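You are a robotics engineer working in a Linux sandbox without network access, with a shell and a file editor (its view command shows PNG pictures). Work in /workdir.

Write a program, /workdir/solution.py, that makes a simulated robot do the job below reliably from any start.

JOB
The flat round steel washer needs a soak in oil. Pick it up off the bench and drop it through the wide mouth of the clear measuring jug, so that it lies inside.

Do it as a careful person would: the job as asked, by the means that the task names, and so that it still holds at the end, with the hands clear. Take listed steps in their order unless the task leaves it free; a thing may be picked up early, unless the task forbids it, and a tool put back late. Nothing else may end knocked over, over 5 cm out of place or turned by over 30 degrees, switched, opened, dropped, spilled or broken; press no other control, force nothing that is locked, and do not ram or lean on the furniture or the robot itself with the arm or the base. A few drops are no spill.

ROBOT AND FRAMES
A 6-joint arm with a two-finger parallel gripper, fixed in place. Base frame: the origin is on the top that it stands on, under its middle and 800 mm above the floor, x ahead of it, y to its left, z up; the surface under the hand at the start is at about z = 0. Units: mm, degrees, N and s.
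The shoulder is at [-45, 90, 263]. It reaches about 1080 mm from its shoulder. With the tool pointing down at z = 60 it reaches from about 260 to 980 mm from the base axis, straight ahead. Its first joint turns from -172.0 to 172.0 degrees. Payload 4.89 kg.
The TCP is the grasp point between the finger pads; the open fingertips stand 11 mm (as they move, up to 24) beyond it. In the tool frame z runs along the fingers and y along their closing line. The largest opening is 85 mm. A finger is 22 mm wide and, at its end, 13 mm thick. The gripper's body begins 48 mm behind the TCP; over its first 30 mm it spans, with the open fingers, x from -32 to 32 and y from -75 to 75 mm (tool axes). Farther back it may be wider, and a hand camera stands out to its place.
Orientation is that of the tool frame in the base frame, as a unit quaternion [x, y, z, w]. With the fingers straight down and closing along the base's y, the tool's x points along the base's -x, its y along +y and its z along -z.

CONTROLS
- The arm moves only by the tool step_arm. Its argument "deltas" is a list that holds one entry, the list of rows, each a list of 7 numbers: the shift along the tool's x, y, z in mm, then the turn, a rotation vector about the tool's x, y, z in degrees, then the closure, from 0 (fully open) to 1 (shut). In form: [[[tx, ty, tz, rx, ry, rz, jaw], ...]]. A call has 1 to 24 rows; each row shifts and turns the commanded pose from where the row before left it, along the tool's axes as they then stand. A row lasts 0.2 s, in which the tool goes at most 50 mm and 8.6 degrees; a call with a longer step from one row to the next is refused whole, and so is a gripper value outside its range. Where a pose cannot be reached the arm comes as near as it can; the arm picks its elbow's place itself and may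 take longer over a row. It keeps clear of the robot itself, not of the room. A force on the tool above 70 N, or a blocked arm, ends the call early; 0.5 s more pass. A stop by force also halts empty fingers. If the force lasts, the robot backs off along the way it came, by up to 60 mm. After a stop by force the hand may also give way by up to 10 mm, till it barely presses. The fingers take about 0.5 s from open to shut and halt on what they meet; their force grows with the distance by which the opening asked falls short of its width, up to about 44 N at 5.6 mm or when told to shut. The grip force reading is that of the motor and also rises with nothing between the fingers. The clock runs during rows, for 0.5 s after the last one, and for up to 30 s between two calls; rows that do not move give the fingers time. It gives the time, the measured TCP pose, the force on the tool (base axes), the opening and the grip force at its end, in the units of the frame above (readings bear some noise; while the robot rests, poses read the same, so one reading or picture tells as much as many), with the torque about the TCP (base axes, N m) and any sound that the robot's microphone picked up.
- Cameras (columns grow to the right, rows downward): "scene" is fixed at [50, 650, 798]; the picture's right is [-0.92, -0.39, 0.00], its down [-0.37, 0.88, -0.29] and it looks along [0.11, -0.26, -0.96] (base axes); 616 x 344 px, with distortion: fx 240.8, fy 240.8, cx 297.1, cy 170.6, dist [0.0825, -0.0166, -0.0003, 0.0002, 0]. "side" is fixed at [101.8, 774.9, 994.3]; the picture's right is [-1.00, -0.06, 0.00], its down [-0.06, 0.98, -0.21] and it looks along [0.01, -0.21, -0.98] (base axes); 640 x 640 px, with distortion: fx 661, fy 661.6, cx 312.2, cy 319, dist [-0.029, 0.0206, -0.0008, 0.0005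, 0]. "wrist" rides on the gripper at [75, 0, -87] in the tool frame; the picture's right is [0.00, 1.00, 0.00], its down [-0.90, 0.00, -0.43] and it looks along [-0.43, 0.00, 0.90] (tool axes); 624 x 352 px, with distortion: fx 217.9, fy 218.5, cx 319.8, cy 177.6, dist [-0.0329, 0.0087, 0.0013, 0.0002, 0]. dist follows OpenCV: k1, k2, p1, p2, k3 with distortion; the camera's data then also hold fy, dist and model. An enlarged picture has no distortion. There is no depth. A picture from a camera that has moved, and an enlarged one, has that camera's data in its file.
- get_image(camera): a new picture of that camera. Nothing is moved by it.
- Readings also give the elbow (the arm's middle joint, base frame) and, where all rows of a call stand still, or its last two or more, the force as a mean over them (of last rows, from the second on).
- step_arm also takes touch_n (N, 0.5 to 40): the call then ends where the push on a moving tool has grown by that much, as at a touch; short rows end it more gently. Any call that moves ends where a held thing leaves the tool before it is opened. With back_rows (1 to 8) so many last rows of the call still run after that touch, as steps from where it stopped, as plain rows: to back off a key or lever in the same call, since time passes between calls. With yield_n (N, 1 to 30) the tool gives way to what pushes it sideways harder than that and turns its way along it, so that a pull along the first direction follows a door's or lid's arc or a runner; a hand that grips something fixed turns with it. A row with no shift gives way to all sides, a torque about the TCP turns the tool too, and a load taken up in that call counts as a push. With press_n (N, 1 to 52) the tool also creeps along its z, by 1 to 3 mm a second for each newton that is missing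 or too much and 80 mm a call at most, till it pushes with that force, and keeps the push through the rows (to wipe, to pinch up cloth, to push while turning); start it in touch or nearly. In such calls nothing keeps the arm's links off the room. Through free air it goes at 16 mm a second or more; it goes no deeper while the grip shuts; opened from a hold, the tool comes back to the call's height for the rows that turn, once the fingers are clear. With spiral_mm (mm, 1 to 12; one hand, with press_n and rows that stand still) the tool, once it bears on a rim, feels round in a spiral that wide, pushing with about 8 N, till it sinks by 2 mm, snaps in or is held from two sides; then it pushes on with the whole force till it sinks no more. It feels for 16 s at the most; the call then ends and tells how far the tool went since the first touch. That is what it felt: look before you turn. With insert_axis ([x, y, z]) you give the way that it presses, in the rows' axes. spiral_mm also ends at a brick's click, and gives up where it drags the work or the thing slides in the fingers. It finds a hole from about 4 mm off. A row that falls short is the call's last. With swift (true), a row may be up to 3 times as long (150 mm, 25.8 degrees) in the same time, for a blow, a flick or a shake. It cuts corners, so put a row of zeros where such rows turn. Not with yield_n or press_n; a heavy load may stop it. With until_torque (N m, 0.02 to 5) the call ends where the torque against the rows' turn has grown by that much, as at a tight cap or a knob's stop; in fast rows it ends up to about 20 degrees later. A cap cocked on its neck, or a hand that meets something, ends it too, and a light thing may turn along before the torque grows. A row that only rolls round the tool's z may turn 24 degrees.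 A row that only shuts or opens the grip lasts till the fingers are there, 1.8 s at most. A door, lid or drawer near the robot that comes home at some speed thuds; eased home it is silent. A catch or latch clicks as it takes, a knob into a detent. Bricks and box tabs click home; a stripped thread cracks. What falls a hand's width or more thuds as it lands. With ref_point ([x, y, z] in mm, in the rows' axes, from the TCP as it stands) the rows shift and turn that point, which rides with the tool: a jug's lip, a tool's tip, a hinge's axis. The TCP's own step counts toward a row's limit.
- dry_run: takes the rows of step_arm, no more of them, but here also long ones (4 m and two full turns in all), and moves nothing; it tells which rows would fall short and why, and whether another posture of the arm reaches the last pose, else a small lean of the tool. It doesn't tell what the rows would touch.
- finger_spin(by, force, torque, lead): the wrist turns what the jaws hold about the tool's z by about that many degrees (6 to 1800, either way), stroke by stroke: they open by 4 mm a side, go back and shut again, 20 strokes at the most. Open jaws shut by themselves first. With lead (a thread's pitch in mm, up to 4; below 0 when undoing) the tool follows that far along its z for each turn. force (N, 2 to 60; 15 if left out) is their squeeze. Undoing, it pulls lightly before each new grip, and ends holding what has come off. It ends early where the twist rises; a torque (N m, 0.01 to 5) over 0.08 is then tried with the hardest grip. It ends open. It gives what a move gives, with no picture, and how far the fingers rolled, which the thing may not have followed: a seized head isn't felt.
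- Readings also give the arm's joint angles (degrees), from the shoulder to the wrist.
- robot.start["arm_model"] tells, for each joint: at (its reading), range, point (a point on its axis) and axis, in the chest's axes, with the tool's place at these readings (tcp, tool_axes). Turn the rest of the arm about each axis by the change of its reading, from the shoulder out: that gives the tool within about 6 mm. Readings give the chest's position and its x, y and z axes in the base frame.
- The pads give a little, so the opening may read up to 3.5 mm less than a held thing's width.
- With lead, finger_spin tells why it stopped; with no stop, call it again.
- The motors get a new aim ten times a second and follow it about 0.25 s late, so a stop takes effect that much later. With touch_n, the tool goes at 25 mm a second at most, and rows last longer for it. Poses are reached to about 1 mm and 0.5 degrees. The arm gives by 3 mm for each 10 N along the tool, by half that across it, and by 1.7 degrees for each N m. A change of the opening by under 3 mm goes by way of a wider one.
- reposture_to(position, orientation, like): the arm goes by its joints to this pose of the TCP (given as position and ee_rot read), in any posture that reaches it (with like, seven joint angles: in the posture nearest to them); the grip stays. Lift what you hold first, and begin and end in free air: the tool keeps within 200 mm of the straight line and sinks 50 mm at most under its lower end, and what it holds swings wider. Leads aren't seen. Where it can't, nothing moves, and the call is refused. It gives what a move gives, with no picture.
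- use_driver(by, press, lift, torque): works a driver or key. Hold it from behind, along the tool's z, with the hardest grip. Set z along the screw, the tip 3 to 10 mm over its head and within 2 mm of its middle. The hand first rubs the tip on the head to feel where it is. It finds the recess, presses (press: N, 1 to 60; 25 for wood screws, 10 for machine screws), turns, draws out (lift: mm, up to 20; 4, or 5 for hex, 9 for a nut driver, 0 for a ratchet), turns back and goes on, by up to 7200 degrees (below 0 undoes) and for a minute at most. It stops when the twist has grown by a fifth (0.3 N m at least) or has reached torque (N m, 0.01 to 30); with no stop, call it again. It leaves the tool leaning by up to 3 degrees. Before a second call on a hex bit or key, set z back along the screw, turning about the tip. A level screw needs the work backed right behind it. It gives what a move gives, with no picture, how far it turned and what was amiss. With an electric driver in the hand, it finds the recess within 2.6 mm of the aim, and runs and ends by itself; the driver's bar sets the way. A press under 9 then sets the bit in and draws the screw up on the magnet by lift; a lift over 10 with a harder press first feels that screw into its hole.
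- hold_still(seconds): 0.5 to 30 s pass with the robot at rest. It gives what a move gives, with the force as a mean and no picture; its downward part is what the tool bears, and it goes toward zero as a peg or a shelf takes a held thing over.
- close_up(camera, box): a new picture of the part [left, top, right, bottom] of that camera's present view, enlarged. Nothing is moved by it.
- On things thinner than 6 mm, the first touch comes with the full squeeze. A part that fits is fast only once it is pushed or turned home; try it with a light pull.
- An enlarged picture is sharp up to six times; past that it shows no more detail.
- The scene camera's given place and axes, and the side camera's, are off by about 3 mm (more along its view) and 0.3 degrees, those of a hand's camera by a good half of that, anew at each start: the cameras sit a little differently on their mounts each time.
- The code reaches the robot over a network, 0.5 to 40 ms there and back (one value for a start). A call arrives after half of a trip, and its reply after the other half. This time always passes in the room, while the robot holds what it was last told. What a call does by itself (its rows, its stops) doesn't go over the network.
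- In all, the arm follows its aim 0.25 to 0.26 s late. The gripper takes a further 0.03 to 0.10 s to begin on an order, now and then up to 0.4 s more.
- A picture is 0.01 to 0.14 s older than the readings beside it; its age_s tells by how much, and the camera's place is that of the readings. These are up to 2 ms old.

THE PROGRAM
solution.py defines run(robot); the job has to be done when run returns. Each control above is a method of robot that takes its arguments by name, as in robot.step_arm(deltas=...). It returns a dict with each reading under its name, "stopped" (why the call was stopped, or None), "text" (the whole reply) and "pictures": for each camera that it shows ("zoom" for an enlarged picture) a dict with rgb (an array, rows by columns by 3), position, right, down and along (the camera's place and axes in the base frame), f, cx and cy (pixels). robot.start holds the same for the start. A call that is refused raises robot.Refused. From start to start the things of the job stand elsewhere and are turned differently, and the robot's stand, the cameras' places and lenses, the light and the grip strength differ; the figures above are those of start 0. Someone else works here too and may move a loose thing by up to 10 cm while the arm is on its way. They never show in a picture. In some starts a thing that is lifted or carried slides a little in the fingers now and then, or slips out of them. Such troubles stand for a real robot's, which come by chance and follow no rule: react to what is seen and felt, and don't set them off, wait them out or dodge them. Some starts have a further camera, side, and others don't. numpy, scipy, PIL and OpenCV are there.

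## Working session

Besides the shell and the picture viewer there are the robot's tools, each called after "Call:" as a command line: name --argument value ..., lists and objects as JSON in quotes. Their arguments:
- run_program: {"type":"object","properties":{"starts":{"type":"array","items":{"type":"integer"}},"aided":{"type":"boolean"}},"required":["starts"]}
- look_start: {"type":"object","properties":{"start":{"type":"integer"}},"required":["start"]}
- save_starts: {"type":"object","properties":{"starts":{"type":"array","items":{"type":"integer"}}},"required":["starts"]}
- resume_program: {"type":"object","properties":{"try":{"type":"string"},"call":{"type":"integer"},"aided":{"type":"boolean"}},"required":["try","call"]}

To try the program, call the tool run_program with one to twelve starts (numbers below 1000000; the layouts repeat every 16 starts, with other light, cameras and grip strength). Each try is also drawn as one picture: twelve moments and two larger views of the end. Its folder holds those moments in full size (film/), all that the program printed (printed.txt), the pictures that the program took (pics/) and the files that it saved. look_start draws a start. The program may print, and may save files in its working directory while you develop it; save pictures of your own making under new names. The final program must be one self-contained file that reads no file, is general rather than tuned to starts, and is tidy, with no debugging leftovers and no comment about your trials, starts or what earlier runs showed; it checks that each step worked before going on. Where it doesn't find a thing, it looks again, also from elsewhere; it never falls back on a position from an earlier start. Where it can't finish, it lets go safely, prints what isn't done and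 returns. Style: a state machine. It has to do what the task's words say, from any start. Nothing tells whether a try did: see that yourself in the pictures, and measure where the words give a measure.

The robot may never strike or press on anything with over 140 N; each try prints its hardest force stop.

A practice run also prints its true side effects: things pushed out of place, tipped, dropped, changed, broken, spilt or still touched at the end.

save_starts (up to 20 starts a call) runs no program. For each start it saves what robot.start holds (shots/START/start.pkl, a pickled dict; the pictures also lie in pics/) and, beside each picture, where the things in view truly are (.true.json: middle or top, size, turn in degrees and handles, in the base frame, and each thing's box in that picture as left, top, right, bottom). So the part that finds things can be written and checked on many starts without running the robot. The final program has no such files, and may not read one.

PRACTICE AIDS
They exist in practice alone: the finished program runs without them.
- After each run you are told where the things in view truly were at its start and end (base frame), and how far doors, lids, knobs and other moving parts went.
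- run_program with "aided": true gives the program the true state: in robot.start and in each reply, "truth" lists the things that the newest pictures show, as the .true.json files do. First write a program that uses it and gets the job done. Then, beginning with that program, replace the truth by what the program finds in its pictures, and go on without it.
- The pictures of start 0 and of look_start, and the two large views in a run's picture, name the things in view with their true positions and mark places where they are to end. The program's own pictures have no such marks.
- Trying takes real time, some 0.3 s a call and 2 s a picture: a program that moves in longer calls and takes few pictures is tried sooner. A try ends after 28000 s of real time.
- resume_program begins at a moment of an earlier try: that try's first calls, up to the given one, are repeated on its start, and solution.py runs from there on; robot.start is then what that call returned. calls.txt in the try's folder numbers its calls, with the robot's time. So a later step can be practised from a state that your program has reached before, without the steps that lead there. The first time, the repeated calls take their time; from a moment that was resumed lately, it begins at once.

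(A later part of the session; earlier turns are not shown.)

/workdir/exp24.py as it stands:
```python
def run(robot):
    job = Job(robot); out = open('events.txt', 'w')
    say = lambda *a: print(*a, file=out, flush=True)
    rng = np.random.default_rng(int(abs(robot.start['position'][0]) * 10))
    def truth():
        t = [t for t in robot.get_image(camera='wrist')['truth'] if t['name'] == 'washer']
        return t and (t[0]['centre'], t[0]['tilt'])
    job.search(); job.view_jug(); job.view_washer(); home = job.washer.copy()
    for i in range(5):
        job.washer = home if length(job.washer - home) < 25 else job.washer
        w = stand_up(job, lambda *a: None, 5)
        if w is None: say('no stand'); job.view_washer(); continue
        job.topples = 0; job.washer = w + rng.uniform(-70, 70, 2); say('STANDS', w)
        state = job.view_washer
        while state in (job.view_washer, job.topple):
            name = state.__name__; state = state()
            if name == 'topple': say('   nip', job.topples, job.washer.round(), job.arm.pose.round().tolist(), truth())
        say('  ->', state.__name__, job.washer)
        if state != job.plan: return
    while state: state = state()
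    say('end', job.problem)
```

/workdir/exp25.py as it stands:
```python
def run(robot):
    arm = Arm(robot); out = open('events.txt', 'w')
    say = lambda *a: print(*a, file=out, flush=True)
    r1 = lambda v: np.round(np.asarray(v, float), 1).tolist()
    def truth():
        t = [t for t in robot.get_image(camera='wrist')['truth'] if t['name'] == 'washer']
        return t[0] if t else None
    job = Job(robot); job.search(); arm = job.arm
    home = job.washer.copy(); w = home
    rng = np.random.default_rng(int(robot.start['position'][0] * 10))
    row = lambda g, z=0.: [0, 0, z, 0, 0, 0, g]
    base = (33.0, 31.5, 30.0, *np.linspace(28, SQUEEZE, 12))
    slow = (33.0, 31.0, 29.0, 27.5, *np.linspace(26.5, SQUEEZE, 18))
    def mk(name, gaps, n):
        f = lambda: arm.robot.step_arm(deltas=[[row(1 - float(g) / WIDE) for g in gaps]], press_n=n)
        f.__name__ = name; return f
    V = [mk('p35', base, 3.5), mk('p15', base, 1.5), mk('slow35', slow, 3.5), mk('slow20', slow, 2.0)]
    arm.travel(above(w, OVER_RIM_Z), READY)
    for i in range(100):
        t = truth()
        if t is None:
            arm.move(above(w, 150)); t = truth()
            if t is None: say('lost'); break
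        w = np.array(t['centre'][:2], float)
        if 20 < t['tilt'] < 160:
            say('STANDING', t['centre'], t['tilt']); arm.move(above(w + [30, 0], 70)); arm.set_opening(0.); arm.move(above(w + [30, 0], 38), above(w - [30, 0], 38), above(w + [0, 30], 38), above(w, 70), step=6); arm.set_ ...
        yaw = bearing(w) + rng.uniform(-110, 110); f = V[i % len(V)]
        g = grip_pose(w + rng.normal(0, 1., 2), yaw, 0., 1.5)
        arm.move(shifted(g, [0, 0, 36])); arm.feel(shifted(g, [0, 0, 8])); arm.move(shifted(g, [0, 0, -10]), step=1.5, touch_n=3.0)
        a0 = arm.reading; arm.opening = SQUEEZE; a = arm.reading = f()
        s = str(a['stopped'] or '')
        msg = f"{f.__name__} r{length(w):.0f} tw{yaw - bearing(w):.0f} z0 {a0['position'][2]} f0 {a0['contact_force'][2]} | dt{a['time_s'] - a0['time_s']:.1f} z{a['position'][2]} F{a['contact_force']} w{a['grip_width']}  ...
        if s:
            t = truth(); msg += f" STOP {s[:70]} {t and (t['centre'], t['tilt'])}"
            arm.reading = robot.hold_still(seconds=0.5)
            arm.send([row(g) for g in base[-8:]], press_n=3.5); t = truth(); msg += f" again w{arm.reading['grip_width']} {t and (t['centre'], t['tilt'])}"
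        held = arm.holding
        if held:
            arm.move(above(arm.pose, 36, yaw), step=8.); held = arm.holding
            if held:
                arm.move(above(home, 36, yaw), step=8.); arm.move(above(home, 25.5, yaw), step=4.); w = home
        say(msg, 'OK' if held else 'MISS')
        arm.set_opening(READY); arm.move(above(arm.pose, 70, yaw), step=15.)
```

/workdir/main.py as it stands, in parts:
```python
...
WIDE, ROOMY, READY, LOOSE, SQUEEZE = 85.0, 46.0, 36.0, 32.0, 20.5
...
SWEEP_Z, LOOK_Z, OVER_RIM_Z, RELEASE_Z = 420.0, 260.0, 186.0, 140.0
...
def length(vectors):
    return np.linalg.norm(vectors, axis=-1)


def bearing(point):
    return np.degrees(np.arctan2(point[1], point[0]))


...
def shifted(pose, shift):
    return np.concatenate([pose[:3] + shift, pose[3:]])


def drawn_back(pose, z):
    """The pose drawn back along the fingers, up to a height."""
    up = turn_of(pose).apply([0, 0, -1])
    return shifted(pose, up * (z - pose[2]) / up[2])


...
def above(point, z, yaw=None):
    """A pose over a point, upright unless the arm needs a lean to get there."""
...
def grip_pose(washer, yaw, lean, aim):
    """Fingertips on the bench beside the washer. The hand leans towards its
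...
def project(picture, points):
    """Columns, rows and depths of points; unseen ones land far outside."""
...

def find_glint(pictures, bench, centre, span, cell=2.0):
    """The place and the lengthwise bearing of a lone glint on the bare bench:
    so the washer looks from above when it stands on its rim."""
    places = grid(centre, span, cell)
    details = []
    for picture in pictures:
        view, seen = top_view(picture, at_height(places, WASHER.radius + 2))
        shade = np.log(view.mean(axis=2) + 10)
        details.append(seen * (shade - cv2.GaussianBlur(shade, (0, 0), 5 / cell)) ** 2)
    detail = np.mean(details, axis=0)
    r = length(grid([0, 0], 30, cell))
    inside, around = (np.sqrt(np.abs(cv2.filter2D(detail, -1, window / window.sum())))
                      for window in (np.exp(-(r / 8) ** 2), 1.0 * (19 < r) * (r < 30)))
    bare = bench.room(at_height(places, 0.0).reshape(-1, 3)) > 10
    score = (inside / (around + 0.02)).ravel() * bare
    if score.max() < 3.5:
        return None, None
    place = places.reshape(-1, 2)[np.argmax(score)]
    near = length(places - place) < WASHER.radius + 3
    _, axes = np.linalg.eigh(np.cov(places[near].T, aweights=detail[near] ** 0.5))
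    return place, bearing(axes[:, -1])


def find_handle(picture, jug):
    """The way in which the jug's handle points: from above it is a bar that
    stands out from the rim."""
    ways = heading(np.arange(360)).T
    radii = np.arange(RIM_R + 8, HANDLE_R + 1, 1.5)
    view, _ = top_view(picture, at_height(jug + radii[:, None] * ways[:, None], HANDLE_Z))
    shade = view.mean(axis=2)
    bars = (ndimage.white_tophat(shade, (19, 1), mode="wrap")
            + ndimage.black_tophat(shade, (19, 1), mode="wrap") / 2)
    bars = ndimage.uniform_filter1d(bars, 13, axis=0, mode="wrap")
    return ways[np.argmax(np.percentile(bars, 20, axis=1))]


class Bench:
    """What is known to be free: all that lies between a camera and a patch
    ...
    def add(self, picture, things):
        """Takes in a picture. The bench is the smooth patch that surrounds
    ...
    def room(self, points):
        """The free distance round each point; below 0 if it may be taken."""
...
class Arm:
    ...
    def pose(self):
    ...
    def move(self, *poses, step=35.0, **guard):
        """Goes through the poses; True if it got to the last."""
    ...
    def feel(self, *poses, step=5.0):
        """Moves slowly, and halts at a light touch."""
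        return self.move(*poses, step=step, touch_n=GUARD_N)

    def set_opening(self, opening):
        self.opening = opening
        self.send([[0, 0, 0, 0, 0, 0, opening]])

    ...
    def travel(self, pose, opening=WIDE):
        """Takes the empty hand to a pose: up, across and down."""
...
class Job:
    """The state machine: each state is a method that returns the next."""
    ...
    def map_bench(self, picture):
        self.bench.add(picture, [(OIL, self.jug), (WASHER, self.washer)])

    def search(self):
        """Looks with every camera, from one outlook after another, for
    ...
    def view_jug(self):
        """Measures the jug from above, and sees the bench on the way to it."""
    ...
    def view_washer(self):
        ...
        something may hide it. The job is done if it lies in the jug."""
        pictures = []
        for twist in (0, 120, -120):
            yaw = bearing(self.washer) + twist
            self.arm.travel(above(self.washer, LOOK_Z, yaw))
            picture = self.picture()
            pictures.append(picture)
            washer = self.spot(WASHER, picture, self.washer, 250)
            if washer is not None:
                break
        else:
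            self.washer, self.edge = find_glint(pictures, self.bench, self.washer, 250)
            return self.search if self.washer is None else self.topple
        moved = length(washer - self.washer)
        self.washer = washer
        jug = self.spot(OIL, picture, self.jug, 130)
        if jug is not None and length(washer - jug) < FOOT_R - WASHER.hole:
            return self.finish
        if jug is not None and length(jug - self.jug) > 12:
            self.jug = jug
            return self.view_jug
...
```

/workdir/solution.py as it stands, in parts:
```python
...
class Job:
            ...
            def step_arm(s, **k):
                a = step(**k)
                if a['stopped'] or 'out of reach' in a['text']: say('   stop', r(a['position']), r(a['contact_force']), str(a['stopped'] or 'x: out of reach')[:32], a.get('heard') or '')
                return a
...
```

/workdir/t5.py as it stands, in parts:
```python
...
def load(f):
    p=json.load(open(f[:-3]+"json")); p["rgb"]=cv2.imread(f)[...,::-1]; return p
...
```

```bash
cd /workdir && for s in 60 76 92; do echo == $s; grep -v '^    ' runs/045_start$s/log.txt | grep -E "stop|reach->|grasp->|pull->" | cut -c1-170; done; for s in 76 92; do tr '\n' ';' < runs/045_start$s/calls.txt | cut -c250-900; echo; done; grep -l "the force on the tool passed" runs/0*/log.txt | wc -l
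```

```text
== 60
   stop [230.2, 316.6, 23.1] [-0.1, 0.3, 0.1] stopped in row 8: the force on t 
reach->grasp t25 pose[230.2, 316.6, 23.1, -45.6, 0.2, 0.2] w35.8 f0.0 washer[228.6, 317.4] jug[695.3, 376.9] 
   stop [230.0, 316.7, 24.0] [0.2, 0.3, 0.0] stopped in row 12: the held thin 
grasp->carry t32 pose[229.9, 316.8, 24.1, -45.5, 0.0, 0.0] w23.3 f10.5 washer[228.6, 317.4] jug[695.3, 376.9] 
== 76
   stop [232.5, 317.7, 23.1] [-0.2, 1.3, 0.2] stopped in row 9: the force on t 
reach->grasp t25 pose[232.5, 317.7, 23.1, -45.4, -0.0, 0.3] w36.0 f0.4 washer[230.5, 319.4] jug[695.2, 378.4] 
   stop [232.2, 317.5, 26.2] [0.9, 1.1, 9.2] stopped in row 13: the force on  
grasp->carry t33 pose[231.6, 317.3, 23.8, -45.3, 0.0, 0.1] w23.5 f12.3 washer[230.5, 319.4] jug[695.2, 378.4] 
== 92
reach->view_washer t23 pose[227.8, 318.2, 58.7, -45.6, -0.0, -0.1] w35.5 f0.1 washer[195.0, 231.7] jug[693.5, 377.9] 
   stop [194.1, 224.3, 25.0] [0.4, 0.1, 0.3] stopped in row 8: the force on t 
reach->grasp t47 pose[194.1, 224.3, 25.0, -100.0, 2.6, 15.7] w36.3 f0.0 washer[195.0, 229.7] jug[693.5, 377.9] 
grasp->pull t51 pose[194.0, 224.6, 26.1, -99.9, 2.7, 15.7] w23.6 f10.5 washer[195.0, 229.7] jug[693.5, 377.9] 
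pull->view_washer t56 pose[244.0, 265.4, 30.6, -99.9, 2.8, 15.6] w35.9 f0.0 washer[245.0, 270.5] jug[693.5, 377.9] 
   stop [245.0, 272.1, 22.8] [-0.4, 0.1, 1.4] stopped in row 8: the force on t 
reach->grasp t77 pose[245.0, 272.1, 22.8, 38.5, -0.1, -0.0] w36.4 f0.1 washer[243.5, 271.0] jug[693.5, 377.9] 
   stop [245.3, 272.4, 23.9] [0.4, -0.6, 0.7] stopped in row 5: the force on t 
grasp->carry t83 pose[245.4, 272.5, 24.1, 38.5, 0.1, 0.0] w23.0 f7.4 washer[243.5, 271.0] jug[693.5, 377.9] 
15 10.2 s close_up;16 13.9 s step_arm;17 15.0 s step_arm;18 20.3 s step_arm;19 21.2 s step_arm;20 21.2 s get_image;21 21.3 s close_up;22 23.1 s step_arm;23 25.4 s step_arm;24 29.0 s step_arm;25 30.0 s hold_still;26 32.7 s step_arm;27 34.2 s step_arm;28 39.5 s step_arm;29 44.8 s step_arm;30 50.1 s step_arm;31 53.9 s step_arm;32 57.0 s step_arm;33 62.3 s step_arm;34 64.0 s step_arm;35 64.0 s get_image;36 64.0 s close_up;37 66.4 s step_arm;38 67.3 s step_arm;39 68.4 s step_arm;40 69.5 s step_arm;41 72.0 s step_arm;42 72.0 s get_image;43 72.2 s close_up;44 72.3 s close_up;45 73.2 s step_arm;46 73.9 s step_arm;

rm;15 16.5 s step_arm;16 21.9 s step_arm;17 22.8 s step_arm;18 22.8 s get_image;19 22.8 s close_up;20 24.9 s step_arm;21 26.0 s step_arm;22 29.4 s step_arm;23 29.4 s get_image;24 29.5 s close_up;25 35.4 s step_arm;26 36.5 s step_arm;27 41.8 s step_arm;28 42.9 s step_arm;29 42.9 s get_image;30 43.0 s close_up;31 44.8 s step_arm;32 47.0 s step_arm;33 50.9 s step_arm;34 51.6 s step_arm;35 54.9 s step_arm;36 55.8 s step_arm;37 58.1 s step_arm;38 59.2 s step_arm;39 63.8 s step_arm;40 63.8 s get_image;41 63.9 s close_up;42 66.0 s step_arm;43 67.1 s step_arm;44 72.5 s step_arm;45 73.4 s step_arm;46 73.4 s get_image;47 73.4 s close_up;48 75.2 s step_a

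0
```

```bash
cd /workdir; python3 - <<'E'
s=open('exp25.py').read()
s=s.replace("int(robot.start['position'][0] * 10)","int(abs(robot.start['position'][0]) * 10)")
s=s.replace("V = [mk('p35', base, 3.5), mk('p15', base, 1.5), mk('slow35', slow, 3.5), mk('slow20', slow, 2.0)]","V = [mk('p35', base, 3.5), mk('p12', base, 1.2), mk('p20', base, 2.0)]")
s=s.replace('range(100)','range(90)')
s=s.replace("yaw = bearing(w) + rng.uniform(-110, 110);","yaw = bearing(w) + (rng.uniform(-105, -90) if length(w) < 420 else rng.uniform(-60, 60));")
s=s.replace("        arm.set_opening(READY); arm.move(above(arm.pose, 70, yaw), step=15.)","        arm.set_opening(READY); arm.move(above(arm.pose, 70, yaw), step=15.); arm.set_opening(60.); arm.set_opening(READY)")
open('exp26.py','w').write(s)
E
cat main.py exp26.py > solution.py
```

```text
(no output)
```

Call:
run_program --starts '[76,108,118,116]' --aided true

```text
start 76: the program ran to its end; ended at 1295 s after 906 calls; force stops 0; side effects: none; picture: runs/046_start76/film.png
truly, at the start (base frame, mm): washer middle [230.0, 318.0, 1.0], turned -64.0 degrees; measuring jug middle [682.0, 366.0, 73.0], turned -140.0 degrees; bolt middle [320.0, 387.0, 9.0], turned -135.0 degrees; lid thumb screw middle [579.0, 276.0, 69.0], turned -139.0 degrees
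truly, at the end (base frame, mm): washer middle [166.0, 249.0, 1.0], turned -46.0 degrees; measuring jug middle [682.0, 366.0, 73.0], turned -140.0 degrees; bolt middle [320.0, 387.0, 9.0], turned -135.0 degrees; lid thumb screw middle [457.0, 170.0, 69.0], turned -139.0 degrees; left bench drawer middle [403.0, 304.0, -125.0], slid to 0.0 (shut 0.0, open 360.0); contact pins middle [382.0, -56.0, 16.0], slid to -0.0 (shut 0.0, open 2.0); electronic module middle [547.0, 189.0, 30.0], turned -139.0 degrees; module lid middle [555.0, 180.0, 70.0], turned -139.0 degrees; lid thumb screw middle [531.0, 85.0, 69.0], turned -139.0 degrees; lid thumb screw middle [579.0, 276.0, 69.0], turned -139.0 degrees
truly, parts that move: left bench drawer slides from 0 (shut) to 360 (open) mm: 0 at the start, 0 to 0 on the way, 0 at the end; contact pins slides from 0 (shut) to 2 (open) mm: -0 at the start, -0 to -0 on the way, -0 at the end

start 108: the program ran to its end; ended at 1462 s after 1101 calls; force stops 2, the hardest at 203 N; side effects: none; picture: runs/046_start108/film.png
truly, at the start (base frame, mm): washer middle [230.0, 317.0, 1.0], turned -64.0 degrees; measuring jug middle [682.0, 366.0, 73.0], turned -140.0 degrees; lid thumb screw middle [579.0, 276.0, 69.0], turned -139.0 degrees; lid thumb screw middle [457.0, 169.0, 69.0], turned -139.0 degrees; module lid middle [555.0, 180.0, 70.0], turned -139.0 degrees; lid thumb screw middle [653.0, 191.0, 69.0], turned -139.0 degrees; lid thumb screw middle [531.0, 85.0, 69.0], turned -139.0 degrees
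truly, at the end (base frame, mm): washer middle [231.0, 318.0, 1.0], turned -118.0 degrees; measuring jug middle [682.0, 366.0, 73.0], turned -140.0 degrees; bolt middle [320.0, 387.0, 9.0], turned -135.0 degrees; left bench drawer middle [403.0, 304.0, -125.0], slid to 0.0 (shut 0.0, open 360.0); lid thumb screw middle [457.0, 169.0, 69.0], turned -139.0 degrees; electronic module middle [547.0, 189.0, 30.0], turned -139.0 degrees; lid thumb screw middle [579.0, 276.0, 69.0], turned -139.0 degrees; module lid middle [555.0, 180.0, 70.0], turned -139.0 degrees; lid thumb screw middle [531.0, 85.0, 69.0], turned -139.0 degrees; contact pins middle [382.0, -57.0, 16.0], slid to -0.0 (shut 0.0, open 2.0); lid thumb screw middle [653.0, 191.0, 69.0], turned -139.0 degrees
truly, parts that move: left bench drawer slides from 0 (shut) to 360 (open) mm: 0 at the start, 0 to 0 on the way, 0 at the end; contact pins slides from 0 (shut) to 2 (open) mm: -0 at the start, -0 to -0 on the way, -0 at the end

start 118: the program ran to its end; ended at 320 s after 216 calls; force stops 0; side effects: none; picture: runs/046_start118/film.png
truly, at the start (base frame, mm): washer middle [30.0, 850.0, 1.0], turned 91.0 degrees; measuring jug middle [305.0, 821.0, 73.0], turned 107.0 degrees; lid thumb screw middle [204.0, 493.0, 69.0], turned -94.0 degrees; module lid middle [265.0, 570.0, 70.0], turned -94.0 degrees; lid thumb screw middle [215.0, 655.0, 69.0], turned -94.0 degrees; lid thumb screw middle [315.0, 485.0, 69.0], turned -94.0 degrees; electronic module middle [253.0, 571.0, 30.0], turned -94.0 degrees; lid thumb screw middle [327.0, 647.0, 69.0], turned -94.0 degrees; bolt middle [40.0, 604.0, 9.0], turned -90.0 degrees
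truly, at the end (base frame, mm): 
truly, parts that move: left bench drawer slides from 0 (shut) to 360 (open) mm: 0 at the start, 0 to 0 on the way, 0 at the end

start 116: the program ran to its end; ended at 673 s after 471 calls; force stops 0; side effects: none; picture: runs/046_start116/film.png
truly, at the start (base frame, mm): washer middle [358.0, 488.0, 1.0], turned -147.0 degrees; measuring jug middle [712.0, 504.0, 73.0], turned 114.0 degrees; lid thumb screw middle [495.0, 120.0, 69.0], turned -139.0 degrees; module lid middle [520.0, 216.0, 70.0], turned -139.0 degrees; lid thumb screw middle [618.0, 227.0, 69.0], turned -139.0 degrees; lid thumb screw middle [422.0, 205.0, 69.0], turned -139.0 degrees; lid thumb screw middle [544.0, 311.0, 69.0], turned -139.0 degrees; electronic module middle [512.0, 225.0, 30.0], turned -139.0 degrees; ink pad middle [633.0, -17.0, 8.0], turned -135.0 degrees; red nest clamp middle [234.0, -134.0, 222.0], turned to 95.0 degrees (shut -2.0, open 95.0); lid thumb screw middle [834.0, 153.0, 69.0], turned -111.0 degrees; bench scale tare button middle [432.0, -165.0, 19.0], slid to -0.0 (shut 0.0, open 2.0)
truly, at the end (base frame, mm): 
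truly, parts that move: red nest clamp turns from -2 (shut) to 95 (open) degrees: 95 at the start, 95 to 95 on the way, 95 at the end; bench scale tare button slides from 0 (shut) to 2 (open) mm: -0 at the start, -0 to -0 on the way, -0 at the end; left bench drawer slides from 0 (shut) to 360 (open) mm: 0 at the start, 0 to 0 on the way, 0 at the end
```

```bash
cd /workdir && for g in "76 108" "118" "116"; do echo == $g; for s in $g; do cat runs/046_start$s/events.txt; done | awk '{print $1, $NF, ($0 ~ /70 N/ ? "force": ($0 ~ /STOP/ ? "left":""))}' | sort | uniq -c | tr -s ' \n' ' '; echo; done; grep -h -E "STAND|lost" runs/046_*/events.txt
```

```text
== 76 108
 32 p12 MISS 2 p12 MISS left 26 p12 OK 31 p20 MISS 28 p20 OK 1 p20 OK left 31 p35 MISS 1 p35 MISS left 28 p35 OK 
== 118
 1 lost lost 1 p12 MISS left 4 p12 OK 1 p12 OK left 1 p20 MISS 4 p20 OK 1 p35 MISS left 5 p35 OK 
== 116
 1 STANDING 90 1 lost lost 1 p12 MISS 2 p12 MISS left 10 p12 OK 10 p20 OK 1 p20 OK left 1 p35 MISS left 10 p35 OK 2 p35 OK left 
STANDING [353.0, 495.0, 12.0] 90
lost
lost
```

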